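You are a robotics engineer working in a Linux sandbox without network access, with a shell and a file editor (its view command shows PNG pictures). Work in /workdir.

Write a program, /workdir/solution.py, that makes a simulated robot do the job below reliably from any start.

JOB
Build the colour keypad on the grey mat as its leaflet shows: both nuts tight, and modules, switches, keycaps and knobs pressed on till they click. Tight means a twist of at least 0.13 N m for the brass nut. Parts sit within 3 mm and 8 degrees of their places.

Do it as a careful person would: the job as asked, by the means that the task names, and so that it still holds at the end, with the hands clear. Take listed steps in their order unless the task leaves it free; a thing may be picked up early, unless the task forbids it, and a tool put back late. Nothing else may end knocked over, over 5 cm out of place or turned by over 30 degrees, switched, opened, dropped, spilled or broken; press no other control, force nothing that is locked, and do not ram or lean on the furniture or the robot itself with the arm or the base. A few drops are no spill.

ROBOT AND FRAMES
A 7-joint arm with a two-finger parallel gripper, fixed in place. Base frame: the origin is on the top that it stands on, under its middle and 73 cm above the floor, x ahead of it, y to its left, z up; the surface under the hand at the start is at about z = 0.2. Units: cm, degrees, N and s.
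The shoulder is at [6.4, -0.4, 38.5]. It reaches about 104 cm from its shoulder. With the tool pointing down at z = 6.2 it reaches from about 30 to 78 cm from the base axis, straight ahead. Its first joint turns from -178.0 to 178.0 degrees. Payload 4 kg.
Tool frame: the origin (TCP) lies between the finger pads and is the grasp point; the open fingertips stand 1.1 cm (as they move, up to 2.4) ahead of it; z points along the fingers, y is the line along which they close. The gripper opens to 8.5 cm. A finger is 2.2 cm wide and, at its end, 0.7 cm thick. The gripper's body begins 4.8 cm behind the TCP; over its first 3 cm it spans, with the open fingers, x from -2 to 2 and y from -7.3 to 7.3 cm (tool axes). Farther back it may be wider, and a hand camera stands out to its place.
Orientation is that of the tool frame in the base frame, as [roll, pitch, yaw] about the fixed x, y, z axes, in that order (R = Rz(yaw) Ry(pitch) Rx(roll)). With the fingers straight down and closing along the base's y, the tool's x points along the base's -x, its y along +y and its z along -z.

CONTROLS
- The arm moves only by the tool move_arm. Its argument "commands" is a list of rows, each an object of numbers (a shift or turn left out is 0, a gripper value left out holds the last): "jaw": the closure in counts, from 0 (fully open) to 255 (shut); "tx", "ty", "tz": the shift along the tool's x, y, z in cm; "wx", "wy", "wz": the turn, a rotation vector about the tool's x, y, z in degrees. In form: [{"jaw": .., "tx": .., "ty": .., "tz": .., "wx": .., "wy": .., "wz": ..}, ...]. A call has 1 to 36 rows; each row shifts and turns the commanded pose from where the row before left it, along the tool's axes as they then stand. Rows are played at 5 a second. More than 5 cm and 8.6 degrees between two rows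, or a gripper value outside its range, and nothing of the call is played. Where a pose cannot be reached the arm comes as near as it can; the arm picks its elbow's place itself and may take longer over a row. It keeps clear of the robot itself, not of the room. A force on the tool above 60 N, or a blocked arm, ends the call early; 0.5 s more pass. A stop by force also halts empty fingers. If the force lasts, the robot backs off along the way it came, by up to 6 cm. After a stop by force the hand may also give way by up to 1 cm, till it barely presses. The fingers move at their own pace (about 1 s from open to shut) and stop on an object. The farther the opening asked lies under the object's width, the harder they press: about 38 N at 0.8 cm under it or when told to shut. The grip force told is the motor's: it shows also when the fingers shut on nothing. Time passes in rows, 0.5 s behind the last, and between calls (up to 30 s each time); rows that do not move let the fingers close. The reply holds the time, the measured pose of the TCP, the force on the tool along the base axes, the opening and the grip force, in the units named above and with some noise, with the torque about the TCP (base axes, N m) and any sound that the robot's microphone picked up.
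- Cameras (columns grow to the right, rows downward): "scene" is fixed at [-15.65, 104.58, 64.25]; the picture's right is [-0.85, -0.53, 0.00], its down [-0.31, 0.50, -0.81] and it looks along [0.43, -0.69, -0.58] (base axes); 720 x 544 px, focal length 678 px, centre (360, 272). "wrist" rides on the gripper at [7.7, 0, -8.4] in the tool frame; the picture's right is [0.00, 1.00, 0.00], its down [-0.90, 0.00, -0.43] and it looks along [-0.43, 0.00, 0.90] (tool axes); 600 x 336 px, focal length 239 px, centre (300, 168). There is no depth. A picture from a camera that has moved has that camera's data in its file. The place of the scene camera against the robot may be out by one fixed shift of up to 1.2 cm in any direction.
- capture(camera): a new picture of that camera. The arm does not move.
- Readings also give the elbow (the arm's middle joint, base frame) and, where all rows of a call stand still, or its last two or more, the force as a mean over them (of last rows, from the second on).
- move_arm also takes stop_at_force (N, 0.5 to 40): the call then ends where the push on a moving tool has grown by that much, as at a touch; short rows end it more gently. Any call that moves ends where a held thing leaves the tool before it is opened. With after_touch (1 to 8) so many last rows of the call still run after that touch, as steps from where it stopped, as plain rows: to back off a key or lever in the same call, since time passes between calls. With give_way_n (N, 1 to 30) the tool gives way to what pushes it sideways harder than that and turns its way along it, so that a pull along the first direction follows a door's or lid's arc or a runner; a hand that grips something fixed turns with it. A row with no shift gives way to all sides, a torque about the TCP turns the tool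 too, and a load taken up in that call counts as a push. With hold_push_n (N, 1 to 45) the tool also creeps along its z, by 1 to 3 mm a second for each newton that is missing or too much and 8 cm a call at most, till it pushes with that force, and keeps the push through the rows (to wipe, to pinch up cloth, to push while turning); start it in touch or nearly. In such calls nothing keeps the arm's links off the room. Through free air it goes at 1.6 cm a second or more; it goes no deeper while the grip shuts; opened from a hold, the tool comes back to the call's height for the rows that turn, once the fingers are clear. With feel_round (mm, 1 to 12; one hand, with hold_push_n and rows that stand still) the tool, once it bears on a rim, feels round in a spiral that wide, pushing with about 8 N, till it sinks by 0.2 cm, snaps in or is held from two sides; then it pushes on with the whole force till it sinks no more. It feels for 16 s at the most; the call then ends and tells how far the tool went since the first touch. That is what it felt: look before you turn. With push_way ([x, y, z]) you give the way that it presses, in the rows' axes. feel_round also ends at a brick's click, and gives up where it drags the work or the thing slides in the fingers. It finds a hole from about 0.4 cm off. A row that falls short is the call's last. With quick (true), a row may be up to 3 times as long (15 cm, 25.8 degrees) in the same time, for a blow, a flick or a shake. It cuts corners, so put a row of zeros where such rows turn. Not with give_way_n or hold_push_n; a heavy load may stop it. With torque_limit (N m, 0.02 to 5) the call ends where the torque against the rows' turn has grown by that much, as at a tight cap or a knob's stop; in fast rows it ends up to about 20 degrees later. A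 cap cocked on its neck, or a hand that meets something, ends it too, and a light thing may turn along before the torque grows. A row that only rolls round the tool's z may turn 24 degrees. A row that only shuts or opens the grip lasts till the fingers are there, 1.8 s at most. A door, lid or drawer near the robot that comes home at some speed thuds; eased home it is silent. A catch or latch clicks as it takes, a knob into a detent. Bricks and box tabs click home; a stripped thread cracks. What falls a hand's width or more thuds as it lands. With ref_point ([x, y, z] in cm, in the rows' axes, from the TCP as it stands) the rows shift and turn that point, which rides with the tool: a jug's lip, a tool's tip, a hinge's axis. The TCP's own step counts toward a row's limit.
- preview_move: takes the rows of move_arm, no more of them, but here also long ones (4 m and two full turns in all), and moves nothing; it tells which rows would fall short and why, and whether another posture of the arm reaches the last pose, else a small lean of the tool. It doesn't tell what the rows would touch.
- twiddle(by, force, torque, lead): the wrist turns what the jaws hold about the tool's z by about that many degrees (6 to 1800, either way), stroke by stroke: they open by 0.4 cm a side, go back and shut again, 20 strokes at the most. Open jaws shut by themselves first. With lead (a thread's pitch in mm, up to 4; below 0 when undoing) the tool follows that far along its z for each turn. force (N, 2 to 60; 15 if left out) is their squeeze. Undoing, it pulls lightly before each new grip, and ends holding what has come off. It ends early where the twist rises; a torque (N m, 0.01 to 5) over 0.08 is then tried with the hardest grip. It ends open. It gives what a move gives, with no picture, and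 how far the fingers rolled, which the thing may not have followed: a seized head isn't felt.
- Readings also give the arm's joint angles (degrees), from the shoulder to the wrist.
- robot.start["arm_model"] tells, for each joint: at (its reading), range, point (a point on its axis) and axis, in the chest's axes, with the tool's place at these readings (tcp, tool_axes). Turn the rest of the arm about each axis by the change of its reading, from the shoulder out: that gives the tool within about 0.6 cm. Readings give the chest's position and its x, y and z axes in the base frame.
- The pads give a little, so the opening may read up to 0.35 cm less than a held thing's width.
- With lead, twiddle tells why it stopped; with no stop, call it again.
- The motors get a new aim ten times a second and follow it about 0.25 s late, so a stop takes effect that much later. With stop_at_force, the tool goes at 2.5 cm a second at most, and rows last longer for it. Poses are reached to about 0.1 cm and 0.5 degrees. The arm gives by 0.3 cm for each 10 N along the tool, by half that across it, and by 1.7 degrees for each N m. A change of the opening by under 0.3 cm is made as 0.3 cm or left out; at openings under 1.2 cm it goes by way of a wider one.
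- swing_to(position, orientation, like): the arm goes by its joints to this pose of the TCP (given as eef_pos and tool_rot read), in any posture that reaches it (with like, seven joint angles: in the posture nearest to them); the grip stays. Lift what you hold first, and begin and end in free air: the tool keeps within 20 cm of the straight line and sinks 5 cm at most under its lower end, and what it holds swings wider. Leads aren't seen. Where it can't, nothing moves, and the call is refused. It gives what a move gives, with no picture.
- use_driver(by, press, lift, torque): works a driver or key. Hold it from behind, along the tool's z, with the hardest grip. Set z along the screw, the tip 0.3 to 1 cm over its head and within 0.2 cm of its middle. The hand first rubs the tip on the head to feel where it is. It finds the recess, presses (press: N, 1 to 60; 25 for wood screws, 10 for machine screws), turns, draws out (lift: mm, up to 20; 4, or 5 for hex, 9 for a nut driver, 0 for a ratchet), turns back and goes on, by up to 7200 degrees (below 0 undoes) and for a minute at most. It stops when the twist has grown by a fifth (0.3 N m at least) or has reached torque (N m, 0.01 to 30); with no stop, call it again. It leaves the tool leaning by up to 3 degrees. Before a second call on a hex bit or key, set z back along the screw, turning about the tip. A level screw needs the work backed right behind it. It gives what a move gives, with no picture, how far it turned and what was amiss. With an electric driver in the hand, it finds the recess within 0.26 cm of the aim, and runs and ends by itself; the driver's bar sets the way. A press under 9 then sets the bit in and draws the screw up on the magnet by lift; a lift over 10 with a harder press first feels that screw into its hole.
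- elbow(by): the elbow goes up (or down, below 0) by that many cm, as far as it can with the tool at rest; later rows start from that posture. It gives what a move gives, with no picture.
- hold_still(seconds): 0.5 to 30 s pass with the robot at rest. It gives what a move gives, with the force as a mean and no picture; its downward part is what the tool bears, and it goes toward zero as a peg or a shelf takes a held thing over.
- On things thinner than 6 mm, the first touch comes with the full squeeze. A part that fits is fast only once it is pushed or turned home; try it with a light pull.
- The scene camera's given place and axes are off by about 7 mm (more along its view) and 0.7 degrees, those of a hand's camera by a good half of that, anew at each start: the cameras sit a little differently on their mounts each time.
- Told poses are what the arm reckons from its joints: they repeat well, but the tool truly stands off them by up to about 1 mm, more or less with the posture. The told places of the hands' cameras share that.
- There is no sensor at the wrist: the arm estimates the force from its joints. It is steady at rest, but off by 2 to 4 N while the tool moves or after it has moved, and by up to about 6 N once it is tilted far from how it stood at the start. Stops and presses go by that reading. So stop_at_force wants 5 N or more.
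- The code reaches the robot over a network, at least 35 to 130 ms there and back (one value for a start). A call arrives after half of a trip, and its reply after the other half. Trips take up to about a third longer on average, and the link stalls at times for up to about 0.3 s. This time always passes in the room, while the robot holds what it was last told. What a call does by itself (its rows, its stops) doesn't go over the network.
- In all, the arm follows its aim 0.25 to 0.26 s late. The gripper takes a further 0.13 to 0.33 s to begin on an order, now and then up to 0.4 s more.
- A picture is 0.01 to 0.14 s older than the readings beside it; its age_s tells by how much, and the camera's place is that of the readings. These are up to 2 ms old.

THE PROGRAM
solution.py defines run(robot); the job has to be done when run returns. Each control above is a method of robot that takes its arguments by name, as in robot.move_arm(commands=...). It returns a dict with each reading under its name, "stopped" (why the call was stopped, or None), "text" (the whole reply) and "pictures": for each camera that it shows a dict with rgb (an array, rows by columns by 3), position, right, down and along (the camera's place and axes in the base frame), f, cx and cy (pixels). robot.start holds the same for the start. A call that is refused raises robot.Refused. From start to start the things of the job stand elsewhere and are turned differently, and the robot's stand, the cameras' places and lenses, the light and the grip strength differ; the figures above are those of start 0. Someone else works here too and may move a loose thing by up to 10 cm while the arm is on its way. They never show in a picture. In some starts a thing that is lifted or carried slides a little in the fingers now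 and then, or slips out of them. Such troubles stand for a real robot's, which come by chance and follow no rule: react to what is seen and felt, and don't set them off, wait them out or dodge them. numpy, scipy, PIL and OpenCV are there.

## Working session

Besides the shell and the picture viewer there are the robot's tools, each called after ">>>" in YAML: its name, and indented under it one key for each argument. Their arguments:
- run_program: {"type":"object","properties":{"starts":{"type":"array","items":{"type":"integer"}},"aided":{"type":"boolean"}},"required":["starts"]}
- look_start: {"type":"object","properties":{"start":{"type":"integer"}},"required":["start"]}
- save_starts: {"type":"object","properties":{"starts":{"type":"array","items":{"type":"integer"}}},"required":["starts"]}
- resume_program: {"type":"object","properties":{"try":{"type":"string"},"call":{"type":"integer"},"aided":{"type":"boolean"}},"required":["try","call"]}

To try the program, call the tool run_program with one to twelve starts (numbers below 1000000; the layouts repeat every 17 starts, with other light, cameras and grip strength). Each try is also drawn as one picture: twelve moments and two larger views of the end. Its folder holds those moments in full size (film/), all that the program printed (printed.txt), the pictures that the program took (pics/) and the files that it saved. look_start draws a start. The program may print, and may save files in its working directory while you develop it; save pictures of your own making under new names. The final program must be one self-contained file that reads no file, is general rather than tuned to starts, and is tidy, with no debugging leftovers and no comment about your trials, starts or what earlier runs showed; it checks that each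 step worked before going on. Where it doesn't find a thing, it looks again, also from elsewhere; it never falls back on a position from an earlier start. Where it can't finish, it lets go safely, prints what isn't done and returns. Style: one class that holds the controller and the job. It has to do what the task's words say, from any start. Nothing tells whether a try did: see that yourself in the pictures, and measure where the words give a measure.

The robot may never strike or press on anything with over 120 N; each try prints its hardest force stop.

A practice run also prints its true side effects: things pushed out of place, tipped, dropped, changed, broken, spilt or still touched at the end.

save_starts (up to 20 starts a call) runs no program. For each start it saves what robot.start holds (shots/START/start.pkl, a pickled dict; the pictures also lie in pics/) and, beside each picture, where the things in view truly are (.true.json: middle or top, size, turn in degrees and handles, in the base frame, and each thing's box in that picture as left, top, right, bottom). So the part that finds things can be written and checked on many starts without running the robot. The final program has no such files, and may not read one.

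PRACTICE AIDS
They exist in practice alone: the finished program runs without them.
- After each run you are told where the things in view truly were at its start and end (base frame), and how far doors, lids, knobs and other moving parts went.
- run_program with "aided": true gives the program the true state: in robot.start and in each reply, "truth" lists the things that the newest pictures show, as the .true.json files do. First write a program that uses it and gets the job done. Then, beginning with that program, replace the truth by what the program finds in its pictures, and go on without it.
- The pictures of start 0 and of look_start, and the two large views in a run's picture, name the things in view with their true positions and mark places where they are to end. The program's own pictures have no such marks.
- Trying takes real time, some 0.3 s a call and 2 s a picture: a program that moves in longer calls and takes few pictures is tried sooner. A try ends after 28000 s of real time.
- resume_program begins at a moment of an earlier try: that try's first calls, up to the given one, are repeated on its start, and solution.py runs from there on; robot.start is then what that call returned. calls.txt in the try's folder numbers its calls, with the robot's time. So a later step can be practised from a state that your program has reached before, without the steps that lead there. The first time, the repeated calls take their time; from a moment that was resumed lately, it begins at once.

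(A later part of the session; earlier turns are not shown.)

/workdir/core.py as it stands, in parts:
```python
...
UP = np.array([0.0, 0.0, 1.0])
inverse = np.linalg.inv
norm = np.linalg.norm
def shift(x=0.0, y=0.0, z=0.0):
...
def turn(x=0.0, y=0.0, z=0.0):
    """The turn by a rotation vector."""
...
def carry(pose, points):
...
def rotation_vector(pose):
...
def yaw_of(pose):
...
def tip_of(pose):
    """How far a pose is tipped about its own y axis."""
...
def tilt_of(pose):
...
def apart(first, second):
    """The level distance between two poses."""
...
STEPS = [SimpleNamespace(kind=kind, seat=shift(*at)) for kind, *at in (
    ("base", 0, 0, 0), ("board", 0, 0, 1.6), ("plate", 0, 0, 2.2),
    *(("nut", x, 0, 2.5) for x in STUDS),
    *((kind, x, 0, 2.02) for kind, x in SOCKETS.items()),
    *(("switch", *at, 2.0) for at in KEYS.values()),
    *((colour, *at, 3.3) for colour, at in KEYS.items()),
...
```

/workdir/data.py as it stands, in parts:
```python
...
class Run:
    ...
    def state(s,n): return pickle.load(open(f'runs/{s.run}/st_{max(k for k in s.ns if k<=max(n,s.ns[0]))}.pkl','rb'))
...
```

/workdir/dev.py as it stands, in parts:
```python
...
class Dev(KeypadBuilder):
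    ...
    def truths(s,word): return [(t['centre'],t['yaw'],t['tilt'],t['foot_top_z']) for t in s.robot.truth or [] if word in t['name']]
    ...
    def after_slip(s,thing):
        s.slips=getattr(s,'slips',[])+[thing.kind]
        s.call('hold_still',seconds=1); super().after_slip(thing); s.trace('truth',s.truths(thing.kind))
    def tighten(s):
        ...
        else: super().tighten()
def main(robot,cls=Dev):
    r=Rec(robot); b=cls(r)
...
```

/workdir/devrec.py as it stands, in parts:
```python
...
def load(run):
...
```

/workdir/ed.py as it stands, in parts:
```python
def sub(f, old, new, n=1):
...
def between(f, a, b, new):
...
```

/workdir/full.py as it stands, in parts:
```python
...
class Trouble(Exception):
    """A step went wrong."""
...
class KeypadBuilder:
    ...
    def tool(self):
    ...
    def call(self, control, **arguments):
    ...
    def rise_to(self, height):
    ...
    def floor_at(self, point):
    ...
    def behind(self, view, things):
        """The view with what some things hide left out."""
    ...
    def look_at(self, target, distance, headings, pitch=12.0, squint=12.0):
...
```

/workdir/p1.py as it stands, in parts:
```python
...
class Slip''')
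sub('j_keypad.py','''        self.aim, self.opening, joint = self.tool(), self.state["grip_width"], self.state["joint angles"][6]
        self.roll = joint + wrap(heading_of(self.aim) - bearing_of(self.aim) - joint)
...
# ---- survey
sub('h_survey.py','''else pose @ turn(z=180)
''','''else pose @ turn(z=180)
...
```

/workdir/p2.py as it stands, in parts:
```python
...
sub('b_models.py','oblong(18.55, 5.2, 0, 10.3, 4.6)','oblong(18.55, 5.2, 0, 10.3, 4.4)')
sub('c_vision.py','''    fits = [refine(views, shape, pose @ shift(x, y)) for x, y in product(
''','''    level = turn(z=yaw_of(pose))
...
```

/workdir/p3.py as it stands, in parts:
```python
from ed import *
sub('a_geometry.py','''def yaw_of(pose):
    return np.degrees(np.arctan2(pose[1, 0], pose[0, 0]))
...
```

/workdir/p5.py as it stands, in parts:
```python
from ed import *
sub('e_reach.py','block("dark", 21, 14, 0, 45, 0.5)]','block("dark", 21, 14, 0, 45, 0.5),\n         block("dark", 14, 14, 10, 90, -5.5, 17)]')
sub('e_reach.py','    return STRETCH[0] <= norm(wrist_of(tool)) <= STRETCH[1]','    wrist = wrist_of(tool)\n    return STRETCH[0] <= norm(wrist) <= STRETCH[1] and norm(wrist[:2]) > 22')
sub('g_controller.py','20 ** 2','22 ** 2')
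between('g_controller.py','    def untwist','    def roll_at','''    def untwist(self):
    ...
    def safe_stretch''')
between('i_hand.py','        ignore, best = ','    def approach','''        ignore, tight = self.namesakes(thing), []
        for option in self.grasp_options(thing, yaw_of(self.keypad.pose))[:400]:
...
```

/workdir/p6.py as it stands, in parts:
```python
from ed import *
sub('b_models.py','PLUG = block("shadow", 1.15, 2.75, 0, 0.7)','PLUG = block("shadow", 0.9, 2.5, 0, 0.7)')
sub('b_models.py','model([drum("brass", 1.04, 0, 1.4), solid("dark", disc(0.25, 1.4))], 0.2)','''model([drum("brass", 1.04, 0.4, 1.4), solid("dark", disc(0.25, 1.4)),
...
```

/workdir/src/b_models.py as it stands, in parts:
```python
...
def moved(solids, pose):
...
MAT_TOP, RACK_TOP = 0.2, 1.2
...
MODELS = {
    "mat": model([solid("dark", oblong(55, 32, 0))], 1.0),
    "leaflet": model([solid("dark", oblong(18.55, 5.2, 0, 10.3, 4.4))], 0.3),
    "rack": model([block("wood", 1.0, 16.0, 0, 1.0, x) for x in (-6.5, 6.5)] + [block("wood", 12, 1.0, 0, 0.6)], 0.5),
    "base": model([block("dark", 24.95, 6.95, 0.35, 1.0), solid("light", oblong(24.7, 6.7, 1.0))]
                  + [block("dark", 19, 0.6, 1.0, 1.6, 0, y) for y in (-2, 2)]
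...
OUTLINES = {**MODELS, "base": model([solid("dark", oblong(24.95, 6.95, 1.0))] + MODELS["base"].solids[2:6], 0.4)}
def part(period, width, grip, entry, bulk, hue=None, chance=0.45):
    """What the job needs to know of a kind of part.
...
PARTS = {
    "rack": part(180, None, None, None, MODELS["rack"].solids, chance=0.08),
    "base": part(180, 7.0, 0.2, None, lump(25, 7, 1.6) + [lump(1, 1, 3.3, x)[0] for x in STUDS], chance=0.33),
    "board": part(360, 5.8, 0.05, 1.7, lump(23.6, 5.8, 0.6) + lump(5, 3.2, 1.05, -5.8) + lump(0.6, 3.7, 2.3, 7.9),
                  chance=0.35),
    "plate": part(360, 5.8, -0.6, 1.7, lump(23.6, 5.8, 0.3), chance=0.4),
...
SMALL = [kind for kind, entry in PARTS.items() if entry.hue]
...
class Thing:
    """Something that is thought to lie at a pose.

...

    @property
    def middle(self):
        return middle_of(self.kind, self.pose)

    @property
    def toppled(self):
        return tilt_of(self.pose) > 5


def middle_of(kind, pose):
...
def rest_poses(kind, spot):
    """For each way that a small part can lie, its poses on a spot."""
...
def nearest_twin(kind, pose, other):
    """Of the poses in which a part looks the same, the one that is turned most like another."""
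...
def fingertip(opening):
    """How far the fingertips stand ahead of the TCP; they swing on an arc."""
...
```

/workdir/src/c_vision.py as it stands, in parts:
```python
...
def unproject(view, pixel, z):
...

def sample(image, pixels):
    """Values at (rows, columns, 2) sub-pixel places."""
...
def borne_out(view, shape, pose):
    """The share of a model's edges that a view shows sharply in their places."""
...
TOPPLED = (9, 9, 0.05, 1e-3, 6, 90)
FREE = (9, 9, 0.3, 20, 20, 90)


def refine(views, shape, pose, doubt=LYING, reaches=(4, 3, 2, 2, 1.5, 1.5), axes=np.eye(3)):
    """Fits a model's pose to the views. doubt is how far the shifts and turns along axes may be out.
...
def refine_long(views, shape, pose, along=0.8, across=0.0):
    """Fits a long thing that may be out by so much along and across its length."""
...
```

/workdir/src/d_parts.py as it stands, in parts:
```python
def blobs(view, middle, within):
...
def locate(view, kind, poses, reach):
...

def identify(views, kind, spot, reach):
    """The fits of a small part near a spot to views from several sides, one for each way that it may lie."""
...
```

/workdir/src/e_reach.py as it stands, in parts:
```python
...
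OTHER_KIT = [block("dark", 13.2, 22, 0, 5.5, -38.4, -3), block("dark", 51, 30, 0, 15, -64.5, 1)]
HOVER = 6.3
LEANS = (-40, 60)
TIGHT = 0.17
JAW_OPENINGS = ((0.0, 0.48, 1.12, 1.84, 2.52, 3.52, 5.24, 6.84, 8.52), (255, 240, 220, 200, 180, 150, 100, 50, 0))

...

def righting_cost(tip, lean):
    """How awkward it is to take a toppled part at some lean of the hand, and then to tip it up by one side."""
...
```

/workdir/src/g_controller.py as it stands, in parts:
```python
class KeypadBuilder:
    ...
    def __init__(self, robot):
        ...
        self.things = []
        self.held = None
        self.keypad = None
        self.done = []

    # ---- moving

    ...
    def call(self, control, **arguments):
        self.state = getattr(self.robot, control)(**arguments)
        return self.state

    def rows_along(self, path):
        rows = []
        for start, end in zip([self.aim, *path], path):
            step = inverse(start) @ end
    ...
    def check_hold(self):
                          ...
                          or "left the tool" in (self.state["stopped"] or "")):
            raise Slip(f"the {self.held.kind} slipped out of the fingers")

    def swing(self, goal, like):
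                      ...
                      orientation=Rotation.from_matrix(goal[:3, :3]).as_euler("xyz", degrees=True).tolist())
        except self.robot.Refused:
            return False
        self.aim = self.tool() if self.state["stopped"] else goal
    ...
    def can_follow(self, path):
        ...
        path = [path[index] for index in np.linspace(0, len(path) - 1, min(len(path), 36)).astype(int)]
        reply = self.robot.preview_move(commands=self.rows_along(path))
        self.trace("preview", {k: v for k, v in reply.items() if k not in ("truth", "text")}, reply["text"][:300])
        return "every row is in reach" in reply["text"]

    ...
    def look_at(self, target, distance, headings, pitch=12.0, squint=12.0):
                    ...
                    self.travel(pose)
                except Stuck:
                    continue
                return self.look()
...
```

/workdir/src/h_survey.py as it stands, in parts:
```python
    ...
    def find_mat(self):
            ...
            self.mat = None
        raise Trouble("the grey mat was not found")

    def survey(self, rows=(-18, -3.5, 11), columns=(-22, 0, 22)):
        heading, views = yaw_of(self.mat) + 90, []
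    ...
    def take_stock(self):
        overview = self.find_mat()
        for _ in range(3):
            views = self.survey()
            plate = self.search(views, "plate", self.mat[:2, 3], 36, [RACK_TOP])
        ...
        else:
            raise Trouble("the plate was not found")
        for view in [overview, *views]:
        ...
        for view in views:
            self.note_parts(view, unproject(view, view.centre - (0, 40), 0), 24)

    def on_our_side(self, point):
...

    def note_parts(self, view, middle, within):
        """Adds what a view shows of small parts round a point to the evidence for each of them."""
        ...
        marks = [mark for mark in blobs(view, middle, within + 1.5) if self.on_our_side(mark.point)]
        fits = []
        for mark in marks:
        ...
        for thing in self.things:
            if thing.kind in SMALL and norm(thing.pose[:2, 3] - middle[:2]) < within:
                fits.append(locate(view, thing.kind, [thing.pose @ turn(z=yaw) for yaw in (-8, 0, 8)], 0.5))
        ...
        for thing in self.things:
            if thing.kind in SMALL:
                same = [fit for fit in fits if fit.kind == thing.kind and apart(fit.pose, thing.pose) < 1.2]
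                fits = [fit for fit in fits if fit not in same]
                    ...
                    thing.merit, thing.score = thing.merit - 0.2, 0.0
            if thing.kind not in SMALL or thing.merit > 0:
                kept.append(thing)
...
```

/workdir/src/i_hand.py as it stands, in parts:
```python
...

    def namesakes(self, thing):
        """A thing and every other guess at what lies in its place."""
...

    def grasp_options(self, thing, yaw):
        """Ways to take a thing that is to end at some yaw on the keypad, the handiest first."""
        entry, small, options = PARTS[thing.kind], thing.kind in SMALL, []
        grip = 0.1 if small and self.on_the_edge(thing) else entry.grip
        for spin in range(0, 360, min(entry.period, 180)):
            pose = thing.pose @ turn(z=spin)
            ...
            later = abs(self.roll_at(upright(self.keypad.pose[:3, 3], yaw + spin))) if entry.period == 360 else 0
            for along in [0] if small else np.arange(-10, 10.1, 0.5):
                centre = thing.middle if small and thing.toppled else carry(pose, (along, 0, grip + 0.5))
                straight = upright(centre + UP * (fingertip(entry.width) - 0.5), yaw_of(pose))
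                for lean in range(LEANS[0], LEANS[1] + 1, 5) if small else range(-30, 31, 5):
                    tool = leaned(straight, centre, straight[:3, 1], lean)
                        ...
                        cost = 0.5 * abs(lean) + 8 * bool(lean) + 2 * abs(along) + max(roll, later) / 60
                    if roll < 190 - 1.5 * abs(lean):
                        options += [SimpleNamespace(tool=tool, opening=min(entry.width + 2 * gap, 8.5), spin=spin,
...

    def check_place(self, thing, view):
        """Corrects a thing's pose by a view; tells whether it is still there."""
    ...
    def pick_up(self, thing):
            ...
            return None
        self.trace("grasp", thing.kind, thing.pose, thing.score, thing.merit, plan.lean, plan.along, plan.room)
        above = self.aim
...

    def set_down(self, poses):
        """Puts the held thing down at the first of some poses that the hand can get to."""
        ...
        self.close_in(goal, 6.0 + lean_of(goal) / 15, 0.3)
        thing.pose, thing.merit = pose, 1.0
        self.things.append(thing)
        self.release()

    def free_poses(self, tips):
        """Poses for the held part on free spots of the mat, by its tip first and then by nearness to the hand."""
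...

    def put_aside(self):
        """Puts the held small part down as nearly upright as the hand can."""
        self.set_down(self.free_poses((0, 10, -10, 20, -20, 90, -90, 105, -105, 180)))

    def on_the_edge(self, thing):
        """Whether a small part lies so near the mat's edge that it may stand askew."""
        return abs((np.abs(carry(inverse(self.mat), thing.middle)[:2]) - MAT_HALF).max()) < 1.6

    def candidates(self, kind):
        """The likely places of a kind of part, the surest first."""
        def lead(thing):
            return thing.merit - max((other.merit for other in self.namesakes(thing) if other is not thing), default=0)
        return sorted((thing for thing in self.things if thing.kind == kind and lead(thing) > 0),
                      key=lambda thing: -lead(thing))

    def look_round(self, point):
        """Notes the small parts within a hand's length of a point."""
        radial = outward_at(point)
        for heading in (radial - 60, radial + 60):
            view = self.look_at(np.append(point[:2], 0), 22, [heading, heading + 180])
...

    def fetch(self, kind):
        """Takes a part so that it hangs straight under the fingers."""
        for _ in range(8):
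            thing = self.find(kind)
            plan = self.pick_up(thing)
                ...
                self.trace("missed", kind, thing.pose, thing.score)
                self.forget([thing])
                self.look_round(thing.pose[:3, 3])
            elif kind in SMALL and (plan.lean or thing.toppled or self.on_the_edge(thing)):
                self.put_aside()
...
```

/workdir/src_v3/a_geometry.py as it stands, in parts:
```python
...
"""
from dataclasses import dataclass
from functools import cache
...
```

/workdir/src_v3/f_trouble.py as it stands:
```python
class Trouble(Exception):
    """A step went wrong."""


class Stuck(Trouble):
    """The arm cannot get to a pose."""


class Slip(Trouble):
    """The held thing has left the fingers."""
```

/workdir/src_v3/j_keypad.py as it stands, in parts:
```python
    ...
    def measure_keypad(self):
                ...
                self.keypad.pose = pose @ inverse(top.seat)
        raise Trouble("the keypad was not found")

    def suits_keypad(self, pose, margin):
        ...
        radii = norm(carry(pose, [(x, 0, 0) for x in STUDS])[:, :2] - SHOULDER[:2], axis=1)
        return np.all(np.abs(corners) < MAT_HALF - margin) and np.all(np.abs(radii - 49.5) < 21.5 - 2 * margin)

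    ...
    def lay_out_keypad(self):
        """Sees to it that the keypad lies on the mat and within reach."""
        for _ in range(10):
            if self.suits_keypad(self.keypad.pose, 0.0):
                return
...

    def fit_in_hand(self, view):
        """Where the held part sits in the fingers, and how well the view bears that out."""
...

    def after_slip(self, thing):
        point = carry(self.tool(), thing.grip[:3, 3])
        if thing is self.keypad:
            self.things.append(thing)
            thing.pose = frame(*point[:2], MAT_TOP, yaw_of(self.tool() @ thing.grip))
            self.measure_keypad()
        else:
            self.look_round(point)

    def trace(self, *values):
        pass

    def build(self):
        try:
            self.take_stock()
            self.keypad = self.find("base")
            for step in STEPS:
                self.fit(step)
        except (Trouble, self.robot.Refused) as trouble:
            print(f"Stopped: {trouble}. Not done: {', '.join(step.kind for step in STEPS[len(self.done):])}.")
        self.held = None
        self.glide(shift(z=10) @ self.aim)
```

```bash
cd /workdir && python - <<'EOF'
from data import *
L=load('runs/021_start7')
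for i in (207,214,216): print(i,[(t['name'],t['centre']) for t in L[i][2].get('truth') or [] if 'red' in t['name']])
EOF
cat > e1.py <<'EOF'
from ed import *
sub('b_models.py','''    @property
    def toppled(self):
        return tilt_of(self.pose) > 5
''','''    @property
    def toppled(self):
        return tilt_of(self.pose) > 5

    @property
    def plain(self):
        """Whether it is a small part that stands upright on the table or the mat."""
        return self.kind in SMALL and not self.toppled and self.pose[2, 3] < 0.5
''')
between('d_parts.py','def identify(',None,'''def fit_from_all_sides(views, kind, poses):
    """The best fit of a small part to views from several sides, starting from poses that rest on one surface."""
    shape, fits = MODELS[kind], []
    for pose in [fit.pose for view in views if (fit := locate(view, kind, poses, 2.0))]:
        if 1 < tilt_of(pose) < 179:
            floor = carry(pose, shape.corners)[:, 2].min()
            pose = refine(views, shape, pose, TOPPLED, axes=turn(z=yaw_of(pose))[:3, :3]).pose
            pose = shift(z=floor - carry(pose, shape.corners)[:, 2].min()) @ pose
        pose = refine(views, shape, pose).pose
        fits.append(Thing(kind, pose, np.mean([borne_out(view, shape, pose) for view in views])))
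    return max(fits, key=lambda fit: fit.score, default=Thing(kind, poses[0]))


def fit_fallen(views, kind, pose):
    """The best fit of a large part that may lie higher than a level pose, and may lean."""
    starts = [pose @ shift(0, across, height) @ turn(x=roll) for across, height, roll in product(
        (0, -0.8, 0.8), (0, 1.2, 2.4), (0, -20, 20, -45, 45))]
    fits = [refine(views, MODELS[kind], start, FALLEN, (8, 6, 4, 3, 2)) for start in starts]
    pose = max(fits, key=lambda fit: fit.support).pose
    return max((refine(views, MODELS[kind], pose @ shift(along), FALLEN) for along in np.arange(-1.2, 1.3, 0.4)),
               key=lambda fit: fit.support)
''')
sub('c_vision.py','''FREE = (9, 9, 0.3, 20, 20, 90)
''','''FREE = (9, 9, 0.3, 20, 20, 90)
FALLEN = (9, 9, 3, 20, 20, 90)
''')
sub('c_vision.py','''def sample(image''','''def middle_of_view(view):
    """The point of the table in the middle of what the fingers leave free of a view."""
    return unproject(view, view.centre - (0, 40), 0)


def sample(image''')
sub('h_survey.py','''            self.note_parts(view, unproject(view, view.centre - (0, 40), 0), 24)
''','''            self.note_parts(view, middle_of_view(view), 24)
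        for thing in self.things:
            thing.sure = thing.kind not in SMALL or thing.merit > 0.15 and not self.on_the_edge(thing)
''')
between('h_survey.py','    def note_parts(','        fits = []','''    def on_the_edge(self, thing):
        """Whether a small part lies so near the mat's edge that it may stand askew."""
        return abs((np.abs(carry(inverse(self.mat), thing.middle)[:2]) - MAT_HALF).max()) < 1.6

    def past(self, view, things):
        """The view with what the robot and some things hide left out."""
        view = self.behind(view, things)
        view.blockers.append((np.eye(4), ROBOT_SOLIDS))
        return view

    def note_parts(self, view, middle, within):
        """Adds what a view shows of upright small parts round a point to the evidence for each of them."""
        view = self.past(view, [thing for thing in self.things if not thing.plain])
        marks = [mark for mark in blobs(view, middle, within + 1.5) if self.on_our_side(mark.point)]
''')
sub('h_survey.py','if thing.kind in SMALL and norm(thing.pose[:2, 3] - middle[:2]) < within:','if thing.plain and norm(thing.pose[:2, 3] - middle[:2]) < within:')
sub('h_survey.py','''            if thing.kind in SMALL:
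                same =''','''            if thing.plain:
                same =''')
sub('h_survey.py','if thing.kind not in SMALL or thing.merit > 0:','if not thing.plain or thing.merit > 0:')
open('src/h_survey.py','a').write('''    # ---- finding what has moved or fallen

    def namesakes(self, thing):
        """A thing and every other guess at what lies in its place."""
        return [other for other in self.things if other is thing or thing.kind in SMALL and other.kind in SMALL
                and norm(other.middle[:2] - thing.middle[:2]) < 1.5]

    def forget(self, things):
        self.things = [thing for thing in self.things if thing not in things]

    def levels_at(self, point):
        """The heights of the surfaces that a small part near a point may lie on."""
        tops = [carry(thing.pose, body.high)[2] for thing in self.things if thing.kind not in SMALL
                for body in thing.bulk if body.high[0] - body.low[0] > 10 or body.high[1] - body.low[1] > 10
                if np.all(np.abs(carry(inverse(thing.pose), point) - (body.low + body.high) / 2)[:2]
                          < (body.high - body.low)[:2] / 2 + 1.2)]
        return [self.floor_at(point), *sorted(tops)[-2:]]

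    def views_round(self, point, distance=17.5):
        """Views of a point, aslant from three sides."""
        if self.opening < 4:
            self.set_opening(4.0)
        turns = (-110, 0, 110) if self.roll < 0 else (110, 0, -110)
        views = [self.look_at(point, distance, outward_at(point) + heading * np.array([1, 0.6, 1.3]), 0, 24)
                 for heading in turns]
        return [view for view in views if view]

    def examine(self, thing):
        """Finds from close by how a small part lies; tells whether it is there and of its kind."""
        views = [self.past(view, []) for view in self.views_round(thing.middle)]
        spots = [np.append(thing.middle[:2], level) for level in self.levels_at(thing.middle)]
        fits = [fit_from_all_sides(views, thing.kind, poses) for spot in spots for poses in rest_poses(thing.kind, spot)]
        fits += [fit_from_all_sides(views, kind, rest_poses(kind, spots[0])[0]) for kind in SMALL
                 if kind != thing.kind and norm(np.subtract(PARTS[kind].hue, PARTS[thing.kind].hue)) < 0.3]
        best = max(fits, key=lambda fit: fit.score)
        self.trace("examined", thing.kind, len(views), " ".join(f"{f.kind[:2]}{tip_of(f.pose):.0f}:{f.score:.2f}" for f in fits), best.pose)
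        if len(views) < 2 or best.score < 0.38:
            return False
        found = best.kind == thing.kind
        if found:
            thing.pose, thing.score, thing.merit, best = best.pose, best.score, 1.0, thing
        best.sure = True
        self.forget(self.namesakes(best))
        self.things.append(best)
        return found

    def seek(self, kind, views, point, within):
        """Examines the unknown objects that some views show round a point, till one proves to be a small part."""
        hiding = [thing for thing in self.things if thing.kind not in SMALL and norm(PARTS[kind].hue) < 0.45]
        known = [thing.middle for thing in self.things if thing.sure and thing.kind in SMALL]
        known += [carry(self.keypad.pose, step.seat[:3, 3]) for step in self.done if step.kind == kind]

        def unknown(spot):
            return all(norm(spot[:2] - place[:2]) > 1.4 for place in known)

        suspects = []
        for view in (self.past(view, hiding) for view in views):
            for mark in blobs(view, middle_of_view(view), 24):
                if norm(mark.colour[1:] - PARTS[kind].hue) < 0.42 and self.on_our_side(mark.point) \\
                        and norm(mark.point[:2] - point[:2]) < within and unknown(mark.point):
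                    poses = sum(rest_poses(kind, np.append(mark.point[:2], self.floor_at(mark.point))), [])
                    if fit := locate(view, kind, poses, 1.2):
                        suspects.append((borne_out(view, MODELS[kind], fit.pose), fit))
        suspects.sort(key=lambda entry: norm(entry[1].middle - point) / 100 - entry[0])
        self.trace("suspects", kind, " ".join(f"{score:.2f}@{fit.middle[0]:.0f},{fit.middle[1]:.0f}" for score, fit in suspects[:14]))
        looked = 0
        for score, suspect in suspects:
            if score > 0.3 and looked < 4 and unknown(suspect.middle):
                known.append(suspect.middle)
                looked += 1
                if self.examine(suspect):
                    return True
        return False

    def views_over(self, point):
        views = [self.look_at(np.append(point[:2], 0), 24, outward_at(point) + np.array([heading, heading + 180]))
                 for heading in (-60, 60)]
        return [view for view in views if view]

    def find_fallen(self, thing, point, within):
        """Finds a large part round a point, even where it leans on something; tells whether it did."""
        point, others = np.append(point[:2], 1), [other for other in self.things if other.kind == "plate"
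                                                  or other is self.keypad]
        others = [other for other in others if other is not thing]
        self.forget([thing])
        above = self.look_at(point, 30, yaw_of(thing.pose) + np.array([90, -90, 0, 180]))
        views = self.views_round(point, 25)
        if above is None:
            return False
        fits = []
        for view in (above, self.behind(above, others)):
            found = max((scan([view], OUTLINES[thing.kind], z, point, within, 3.5, range(0, PARTS[thing.kind].period, 2))
                         for z in (MAT_TOP, RACK_TOP, 2.4)), key=lambda entry: entry.score)
            fits.append(fit_fallen([above, *views], thing.kind, shift(z=MAT_TOP - found.pose[2, 3]) @ found.pose))
        fit = max(fits, key=lambda entry: entry.support)
        self.trace("fallen", thing.kind, [round(entry.support, 2) for entry in fits], fit.pose)
        if fit.support > 0.3:
            thing.pose = fit.pose
            self.things.append(thing)
        return fit.support > 0.3

    def look_again(self, thing):
        """Looks round the place where a thing was expected but has not been found."""
        self.forget([thing])
        if thing.kind in SMALL:
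            for view in self.views_over(thing.middle):
                self.note_parts(view, thing.middle, 14)
        else:
            self.find_fallen(thing, thing.pose[:3, 3], 12)

    def candidates(self, kind):
        """The likely places of a kind of part, the surest first."""
        def lead(thing):
            return thing.merit - max((other.merit for other in self.namesakes(thing) if other is not thing), default=0)
        return sorted((thing for thing in self.things if thing.kind == kind and lead(thing) > 0),
                      key=lambda thing: -lead(thing))

    def find(self, kind):
        """A part of a kind; where none is known, the table is searched, wider and from other places each time."""
        for rows, columns in SEARCHES:
            if self.candidates(kind):
                break
            self.trace("search", kind)
            views = self.survey(rows, columns)
            if kind in SMALL:
                for view in views:
                    self.note_parts(view, middle_of_view(view), 24)
                if not self.candidates(kind):
                    self.seek(kind, views, self.mat[:3, 3], 99)
            else:
                pose = self.search([self.behind(view, self.things) for view in views], kind, self.mat[:2, 3], 38,
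                                   [RACK_TOP, MAT_TOP])
                if pose is not None:
                    self.things.append(Thing(kind, pose))
        if not self.candidates(kind):
            raise Trouble(f"the {kind} was not found")
        return self.candidates(kind)[0]

''')
sub('e_reach.py','HOVER = 6.3\n','''SURVEY = (-18, -3.5, 11), (-22, 0, 22)
SEARCHES = [((-22, -6, 14), (-26, -9, 9, 26)), ((-28, -14, 2, 20), (-32, -16, 0, 16, 32)),
            ((-25, -17, -9, 0, 9, 17), (-28, -14, 0, 14, 28))]
HOVER = 6.3
''')
sub('h_survey.py','def survey(self, rows=(-18, -3.5, 11), columns=(-22, 0, 22)):','def survey(self, rows, columns):')
sub('h_survey.py','''        for _ in range(3):
            views = self.survey()''','''        for rows, columns in [SURVEY, *SEARCHES[:2]]:
            views = self.survey(rows, columns)''')
sub('j_keypad.py','self.survey()','self.survey(*SURVEY)')
between('i_hand.py','    def namesakes(','    def grasp_options','')
sub('i_hand.py','''                straight = upright(centre + UP * (fingertip(entry.width) - 0.5), yaw_of(pose))
''','''                axes = turn(z=yaw_of(pose)) if small else shift(*-pose[:3, 3]) @ pose
                straight = shift(*centre) @ axes @ shift(z=fingertip(entry.width) - 0.5) @ turn(x=180)
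''')
between('i_hand.py','    def check_place(','        self.trace("grasp"','''    def check_place(self, thing, view, examined):
        """Corrects a thing's pose by a view; tells whether it is still there."""
        shape = MODELS[thing.kind]
        if examined:
            thing.pose = refine([view], shape, thing.pose, reaches=(2.5, 2, 1.5)).pose
            return borne_out(view, shape, thing.pose) > 0.3
        if thing.kind in SMALL:
            self.note_parts(view, thing.pose[:3, 3], 6.5)
            return thing in self.things and thing.score > PARTS[thing.kind].chance - 0.05
        fit = refine_long([view], shape, thing.pose)
        self.trace("check", thing.kind, fit.support, inverse(thing.pose) @ fit.pose)
        if fit.support > 0.3:
            thing.pose = fit.pose
            self.note_parts(view, thing.pose[:3, 3], 9)
        return fit.support > 0.3

    def pick_up(self, thing):
        """Takes a thing and lifts it clear; gives the grasp used, or None if the thing was not as expected."""
        entry, examined = PARTS[thing.kind], False
        for _ in range(4):
            if thing.kind in SMALL and not (examined or thing.sure and thing.plain):
                if not (examined := self.examine(thing)):
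                    return None
            plan = self.plan_grasp(thing)
            if plan is None:
                raise Trouble(f"there is no room to take the {thing.kind}")
            before = thing.pose
            if not self.check_place(thing, self.approach(plan.tool, plan.opening), examined):
                if examined or thing.kind not in SMALL or thing not in self.things:
                    return None
                thing.sure = False
                continue
            thing.pose = nearest_twin(thing.kind, thing.pose, before)
            plan.tool = thing.pose @ inverse(before) @ plan.tool
            room = min(self.room(backed(plan.tool, back), plan.opening, self.namesakes(thing)) for back in (0, 2))
            if apart(thing.pose, before) < 0.8 and norm(rotation_vector(inverse(before) @ thing.pose)) < 8 \\
                    and room > min(plan.room, 0.25) - 0.15:
                break
        else:
            return None
''')
sub('i_hand.py','''        thing.pose, thing.merit = pose, 1.0
''','''        thing.pose, thing.merit, thing.sure = pose, 1.0, tilt_of(pose) < 1
''')
between('i_hand.py','    def on_the_edge(','    def fetch(','')
sub('i_hand.py','''                self.forget([thing])
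                self.look_round(thing.pose[:3, 3])
''','''                self.look_again(thing)
''')
sub('i_hand.py','for _ in range(8):\n            thing = self.find','for _ in range(10):\n            thing = self.find')
sub('j_keypad.py','''            self.forget([thing])
            self.look_round(thing.pose[:3, 3])
''','''            self.look_again(thing)
''')
between('j_keypad.py','    def after_slip(','    def trace(','''    def after_slip(self, thing):
        """Lets what has left the fingers come to rest, and looks for it where it fell."""
        thing.pose = self.tool() @ thing.grip
        self.call("hold_still", seconds=1.5)
        self.rise_to(self.aim[2, 3] + 5)
        if thing.kind in SMALL:
            self.seek(thing.kind, self.views_over(thing.middle), thing.middle, 22)
        elif not self.find_fallen(thing, thing.pose[:3, 3], 10) and thing is self.keypad:
            raise Trouble("the base was not found after it fell")

''')
sub('./dev.py',"s.call('hold_still',seconds=1); super()","super()")
EOF
python e1.py && ./build.sh && python -c "import full"
```

```text
207 []
214 []
216 []
```

```bash
cd /workdir && cat > e1.py <<'EOF'
from ed import *
open('src/f_trouble.py','w').write('''class Trouble(Exception):
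    """Something went wrong that another try may put right."""


class Stuck(Trouble):
    """The arm cannot get to a pose."""


class Missing(Trouble):
    """A thing is nowhere to be found."""


''')
sub('g_controller.py','''        self.held = None
        self.keypad = None
''','''        self.held = None
        self.fallen = None
        self.clicked = False
        self.keypad = None
''')
sub('g_controller.py','''        self.state = getattr(self.robot, control)(**arguments)
        return self.state
''','''        try:
            self.state = getattr(self.robot, control)(**arguments)
        except self.robot.Refused as refusal:
            raise Stuck(f"{control} was refused: {refusal}") from refusal
        self.clicked |= "snap" in str(self.state.get("heard"))
''')
sub('g_controller.py','''        except self.robot.Refused:
            return False''','''        except Stuck:
            return False''')
sub('g_controller.py','''            raise Slip(f"the {self.held.kind} slipped out of the fingers")''','''            self.fallen, self.held = self.held, None
            self.fallen.pose = self.tool() @ self.fallen.grip
            raise Trouble(f"the {self.fallen.kind} slipped out of the fingers")''')
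sub('g_controller.py','''        reply = self.robot.preview_move(commands=self.rows_along(path))
        self.trace("preview", {k: v for k, v in reply.items() if k not in ("truth", "text")}, reply["text"][:300])
        return "every row is in reach" in reply["text"]''','''        try:
            return "every row is in reach" in self.robot.preview_move(commands=self.rows_along(path))["text"]
        except self.robot.Refused:
            return False''')
for w in ('the grey mat was not found','the plate was not found'): sub('h_survey.py',f'Trouble("{w}")',f'Missing("{w}")')
sub('h_survey.py','Trouble(f"the {kind} was not found")','Missing(f"the {kind} was not found")')
between('h_survey.py','    def find_fallen(','    def look_again','''    def find_fallen(self, thing, within):
        """Finds a large part near its last pose, even where it leans on something; tells whether it did."""
        self.forget([thing])
        point, kind = np.append(thing.pose[:2, 3], 1), thing.kind
        above = self.look_at(point, 30, yaw_of(thing.pose) + np.array([90, -90, 0, 180]))
        if above is None:
            return False
        views, fits = [above, *self.views_round(point, 25)], []
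        for view in (above, self.behind(above, [other for other in self.things if other.kind in ("base", "plate")])):
            found = max((scan([view], OUTLINES[kind], z, point, within, 3.5, range(0, PARTS[kind].period, 2))
                         for z in (MAT_TOP, RACK_TOP, 2.4)), key=lambda entry: entry.score)
            fits.append(fit_fallen(views, kind, shift(z=MAT_TOP - found.pose[2, 3]) @ found.pose))
        fit = max(fits, key=lambda entry: entry.support)
        self.trace("fallen", kind, [round(entry.support, 2) for entry in fits], fit.pose)
        if fit.support < 0.3:
            return False
        thing.pose = fit.pose
        for level in (MAT_TOP, RACK_TOP):
            if tilt_of(fit.pose) < 2 and abs(fit.pose[2, 3] - level) < 0.25:
                thing.pose = refine(views, MODELS[kind], frame(*fit.pose[:2, 3], level, yaw_of(fit.pose))).pose
        self.things.append(thing)
        return True

''')
sub('h_survey.py','self.find_fallen(thing, thing.pose[:3, 3], 12)','self.find_fallen(thing, 12)')
between('h_survey.py','    def candidates(','        """The likely','''    def look_for_fallen(self):
        """Lets what has left the fingers come to rest, and looks for it where it fell."""
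        thing, self.fallen = self.fallen, None
        self.call("hold_still", seconds=1.5)
        self.rise_to(self.aim[2, 3] + 5)
        if thing.kind in SMALL:
            self.seek(thing.kind, self.views_over(thing.middle), thing.middle, 22)
        elif not self.find_fallen(thing, 10) and thing is self.keypad:
            self.keypad = self.find("base")

    def candidates(self, kind):
''')
# grasp depth variants
sub('i_hand.py','''        grip = 0.1 if small and self.on_the_edge(thing) else entry.grip
''','''        grips = [0.1] if small and self.on_the_edge(thing) else {entry.grip, max(entry.grip, 0.05)}
''')
sub('i_hand.py','for along in [0] if small else np.arange(-10, 10.1, 0.5):','for grip, along in product(grips, [0] if small else np.arange(-10, 10.1, 0.5)):')
sub('i_hand.py','''                    if roll < 190 - 1.5''','''                    cost += 20 * max(0, grip - entry.grip)
                    if roll < 190 - 1.5''')
between('i_hand.py','    def set_down(','    def free_poses','''    def tool_for(self, pose):
        """The tool pose that puts the held thing down at a pose, with the fingers just off the table."""
        goal = pose @ inverse(self.held.grip)
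        depth = finger_depth(goal, self.state["grip_width"])
        return shift(z=max(0.03, self.floor_at(pose[:3, 3]) + 0.05 - depth)) @ goal

    def put_at(self, pose):
        thing, goal = self.held, self.tool_for(pose)
        self.trace("set down", thing.kind, pose, lean_of(goal))
        self.travel(shift(z=1.5) @ goal, rest=0)
        self.close_in(goal, 6.0 + lean_of(goal) / 15, 0.3)
        thing.pose, thing.merit, thing.sure = pose, 1.0, tilt_of(pose) < 1
        self.things.append(thing)
        self.release()

    def set_down(self, poses):
        """Puts the held thing down at the first of some poses that the hand can get to."""
        for pose in poses:
            goal = self.tool_for(pose)
            ways = [shift(z=1.5) @ goal] + [backed(goal, back) for back in (0, 2.5, 5)]
            if all(map(in_reach, ways)) and abs(self.roll_at(goal)) < 165 - 1.5 * lean_of(goal) and all(
                    self.room(way, self.state["grip_width"] + 1) > 0.4 for way in ways) and self.can_reach(goal):
                self.put_at(pose)
                return
        raise Trouble(f"there is no room to put the {self.held.kind} down")

''')
between('i_hand.py','    def put_aside(','    def fetch','''    def put_aside(self):
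        """Puts the held small part down as nearly upright as the hand can."""
        self.set_down(self.free_poses((0, 10, -10, 20, -20, 90, -90, 105, -105, 180)))

    def empty_hand(self):
        """Puts down what the hand still holds: a small part on a free spot, a large one where it came from."""
        if self.held and self.held.kind in SMALL:
            self.rise_to(self.aim[2, 3] + 3)
            self.put_aside()
        elif self.held:
            self.put_at(self.held.pose)

''')
sub('j_keypad.py','Trouble("the keypad was not found")','Missing("the keypad was not found")')
sub('j_keypad.py','''        return np.all(np.abs(corners) < MAT_HALF - margin) and np.all(np.abs(radii - 49.5) < 21.5 - 2 * margin)''',
'''        return (abs(pose[2, 3] - MAT_TOP) < 0.1 and tilt_of(pose) < 1 and np.all(np.abs(corners) < MAT_HALF - margin)
                and np.all(np.abs(radii - 49.5) < 21.5 - 2 * margin))''')
between('j_keypad.py','    def fit_in_hand(','    def trace(','''    def correct_grip(self, view):
        """Finds how the held board or plate sits in the fingers."""
        thing, bare = self.held, SimpleNamespace(**{**vars(view), "blockers": view.blockers[:1]})
        fit = max((refine([bare], MODELS[thing.kind], view.tool @ shift(along) @ thing.grip, IN_HAND,
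                          axes=view.tool[:3, :3]) for along in (0, -0.4, 0.4, -0.8, 0.8)), key=lambda fit: fit.support)
        grip = inverse(view.tool) @ fit.pose
        self.trace("in hand", thing.kind, fit.support, grip[:3, 3] - thing.grip[:3, 3],
                   rotation_vector(grip @ inverse(thing.grip)))
        if fit.support < 0.35:
            raise Trouble(f"the {thing.kind} has shifted in the fingers")
        thing.grip = grip

    def line_up(self, step, offset=np.eye(4)):
        """Brings the held part exactly over its seat, just clear of the keypad; gives the tool's pose when seated."""
        goal, large = self.goal_for(step), step.kind not in SMALL
        if large:
            side = np.sign(carry(inverse(goal), self.aim[:3, 3])[1])
            self.travel(shift(z=4) @ goal @ shift(y=8 * side))
        else:
            self.travel(shift(z=3) @ goal)
        view, before = self.look(), self.keypad.pose
        if large:
            self.correct_grip(view)
        if not self.fit_keypad([view]) or apart(before, self.keypad.pose) > (0.2 if large else 1.0):
            self.measure_keypad()
        elif large:
            self.keypad.pose = before
        if not self.suits_keypad(self.keypad.pose, -0.3):
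            raise Trouble("the keypad has been moved off its place")
        goal = self.goal_for(step) @ offset
        ready = shift(z=PARTS[step.kind].entry + 0.3) @ goal
        if apart(self.aim, ready) > 1.2:
            self.travel(shift(z=1.0) @ ready, rest=0)
        if not self.close_in(ready, 6.0):
            raise Trouble(f"the {step.kind} met something over its place")
        self.align(ready, *((0.05, 10) if large else ()))
        return goal

    def lay_on(self, step):
        """Lowers the board or the plate over the studs."""
        thing, loose = self.held, max(0.1, -0.05 - PARTS[step.kind].grip)
        for along, across in ((0, 0), (0, 0), (0.09, 0), (-0.09, 0), (0, 0.09), (0, -0.09)):
            goal = self.line_up(step, shift(along, across))
            self.close_in(shift(z=loose) @ goal, 6.0, 0.15)
            self.trace("lowered", self.height_over(goal))
            if self.height_over(goal) < loose + 0.3:
                break
            self.glide(shift(z=4) @ goal)
            self.measure_keypad()
        else:
            raise Trouble(f"the {step.kind} did not go over the studs")
        self.release(5.0)
        view, seat = self.look(), self.keypad.pose @ step.seat
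        fit = refine([view], MODELS[step.kind], seat, FREE)
        self.trace("laid", fit.support, inverse(seat) @ fit.pose)
        thing.pose = seat
        if not (fit.support > 0.3 and seated(fit.pose, seat) or self.find_fallen(thing, 6) and seated(thing.pose, seat)):
            raise Trouble(f"the {step.kind} does not lie flat in its place")
        self.forget([thing])
        self.keypad.pose = refine([view], MODELS[step.kind], seat).pose @ inverse(step.seat)

    def twiddle(self, by, torque):
        """Turns the nut; gives how far the fingers rolled, and whether the twist stopped them."""
        self.call("twiddle", by=by, force=15, torque=torque, lead=NUT_PITCH if by > 0 else -NUT_PITCH)
        self.aim, self.opening = self.tool(), self.state["grip_width"]
        return abs(self.state["fingers rolled"]), "twist" in (self.state["stopped"] or "")

    def tighten(self):
        """Turns the nut till it is tight; gives the angle that took, or None if it never gets tight."""
        total, firm = 0.0, 0
        for _ in range(14):
            rolled, stopped = self.twiddle(40 if firm else 1800, TIGHT + 0.02 * bool(firm))
            total, firm = total + rolled, firm + 1 if stopped else 0
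            if firm > 3 or firm > 1 and rolled < 5:
                return total
            if total > 1.6 * THREAD:
                break
        return None

    def screw_on(self, step):
        """Starts a nut on its stud, and turns it till it is tight."""
        nut, goal = self.held, self.line_up(step)
        self.close_in(goal, 5.0, 0.08)
        self.trace("touch", self.height_over(goal))
        if self.height_over(goal) > 0.6:
            self.play([self.aim] * 5, hold_push_n=8, feel_round=3)
            self.trace("felt", self.height_over(goal))
        if self.height_over(goal) > 0.6:
            raise Trouble("the nut did not go onto its stud")
        self.play([self.aim @ turn(z=20 * count) for count in range(1, 5)], hold_push_n=5)
        self.held = None
        turned = self.tighten()
        self.trace("turned", turned, self.height_over(goal))
        if turned is None or turned < 0.6 * THREAD:
            for _ in range(4):
                self.twiddle(-900, 2 * TIGHT)
                if self.state["gripper_force"] > 5:
                    break
            self.set_opening(0.0)
            self.held = nut
            self.check_hold()
            raise Trouble("the nut did not run down its thread")
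        self.glide(backed(self.aim, 4))

    def press_on(self, step):
        """Presses a part home till it clicks."""
        goal, self.clicked = self.line_up(step), False
        self.close_in(shift(z=-0.1) @ goal, 5.0, 0.08)
        self.trace("touch", self.height_over(goal))
        pushes = [{"hold_push_n": 22}, {"hold_push_n": 30}, {"hold_push_n": 26, "feel_round": 3}]
        for options in pushes[::-1] if self.height_over(goal) > 0.33 else pushes:
            if not self.clicked:
                self.play([self.aim] * 6, **options)
                self.trace("pressed", self.clicked, self.height_over(goal))
        self.play([self.aim] * 3, hold_push_n=2)
        if not self.clicked:
            raise Trouble(f"the {step.kind} did not click home")
        self.release()

    def attempt(self, step):
        if self.fallen:
            self.look_for_fallen()
        self.empty_hand()
        self.lay_out_keypad()
        if step.kind == "base":
            self.measure_keypad()
            if self.keypad.pose[:3, 0] @ self.mat[:3, 0] < 0:
                self.keypad.pose = self.keypad.pose @ turn(z=180)
            return
        self.fetch(step.kind)
        {"board": self.lay_on, "plate": self.lay_on, "nut": self.screw_on}.get(step.kind, self.press_on)(step)
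        self.keypad.bulk = self.keypad.bulk + moved(PARTS[step.kind].bulk, step.seat)

    def fit(self, step):
        """Does a step of the leaflet, and tries again where that goes wrong."""
        for tries_left in range(7, -1, -1):
            try:
                self.attempt(step)
            except Trouble as trouble:
                self.trace("TROUBLE", trouble)
                if isinstance(trouble, Missing) or not tries_left:
                    raise
            else:
                self.done.append(step)
                return

    def withdraw(self):
        """Lets go of anything still held, on the table if need be, and takes the hand clear."""
        with suppress(Trouble):
            self.empty_hand()
        with suppress(Trouble):
            if self.held:
                self.close_in(shift(z=-self.aim[2, 3]) @ self.aim, 6.0)
                self.release()
        with suppress(Trouble):
            self.rise_to(HOVER + 12)

''')
between('j_keypad.py','    def build(',None,'''    def build(self):
        try:
            self.take_stock()
            self.keypad = self.find("base")
            for step in STEPS:
                self.fit(step)
        except Trouble as trouble:
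            print(f"Stopped: {trouble}. Not done: {', '.join(step.kind for step in STEPS[len(self.done):])}.")
        self.withdraw()
''')
sub('a_geometry.py','from dataclasses import','from contextlib import suppress\nfrom dataclasses import')
sub('c_vision.py','FALLEN = ','IN_HAND = (0.5, 0.1, 0.2, 1, 3, 1)\nFALLEN = ')
sub('e_reach.py','TIGHT = 0.17\n','TIGHT, NUT_PITCH, THREAD = 0.17, 0.7, 2100\n')
sub('e_reach.py','def righting_cost(','''def seated(pose, seat):
    error = inverse(seat) @ pose
    return norm(error[:3, 3]) < 0.45 and norm(rotation_vector(error)) < 2.5


def righting_cost(''')
between('./dev.py','    def after_slip(','def main(','''    def look_for_fallen(s):
        thing=s.fallen; s.slips=getattr(s,'slips',[])+[thing.kind]
        super().look_for_fallen(); s.trace('truth',s.truths(thing.kind))
    def tighten(s):
        if s.short: s.twiddle(100,TIGHT); return THREAD
        return super().tighten()
''')
EOF
python e1.py && ./build.sh && python -c "import full" && cat > exp9.py <<'EOF'
# deliberate drops (dev only) to practise the recovery
from dev import *
import random
class Z(Dev):
    plan={}
    def line_up(s,step,offset=np.eye(4)):
        key=len(s.done); n=s.plan.get(key,0)
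        if n:
            s.plan={**s.plan,key:n-1}
            goal=s.goal_for(step); large=step.kind not in SMALL
            end=shift(z=4)@goal@shift(y=8*np.sign(carry(inverse(goal),s.aim[:3,3])[1])) if large else shift(z=3)@goal
            path=s.clear_route(end,s.state['grip_width']); k=max(1,int(len(path)*random.uniform(.15,.95)))
            rows=s.rows_along(path[:k+1]); rows[max(0,k-2)]['jaw']=float(np.interp(min(s.state['grip_width']+1.5,8.5),*JAW_OPENINGS))
            s.call('move_arm',commands=rows[:36]); s.aim=s.tool(); s.opening=s.state['grip_width']; s.trace('DROP',step.kind,k,len(path))
            s.fallen,s.held=s.held,None; s.fallen.pose=s.tool()@s.fallen.grip
            raise Trouble('dropped on purpose')
        return super().line_up(step,offset)
    def fit(s,step):
        if len(s.done)>=s.upto: raise Trouble('enough')
        super().fit(step)
EOF
cat > solution.py <<'EOF'
import sys; sys.path.insert(0,'/workdir')
def run(robot):
    import dev, exp9
    dev.Dev.short=True
    exp9.Z.plan={1:1,2:2,3:2,4:1,5:1,6:1,7:1}; exp9.Z.upto=8
    dev.main(robot,exp9.Z)
EOF
```

```text
(no output)
```

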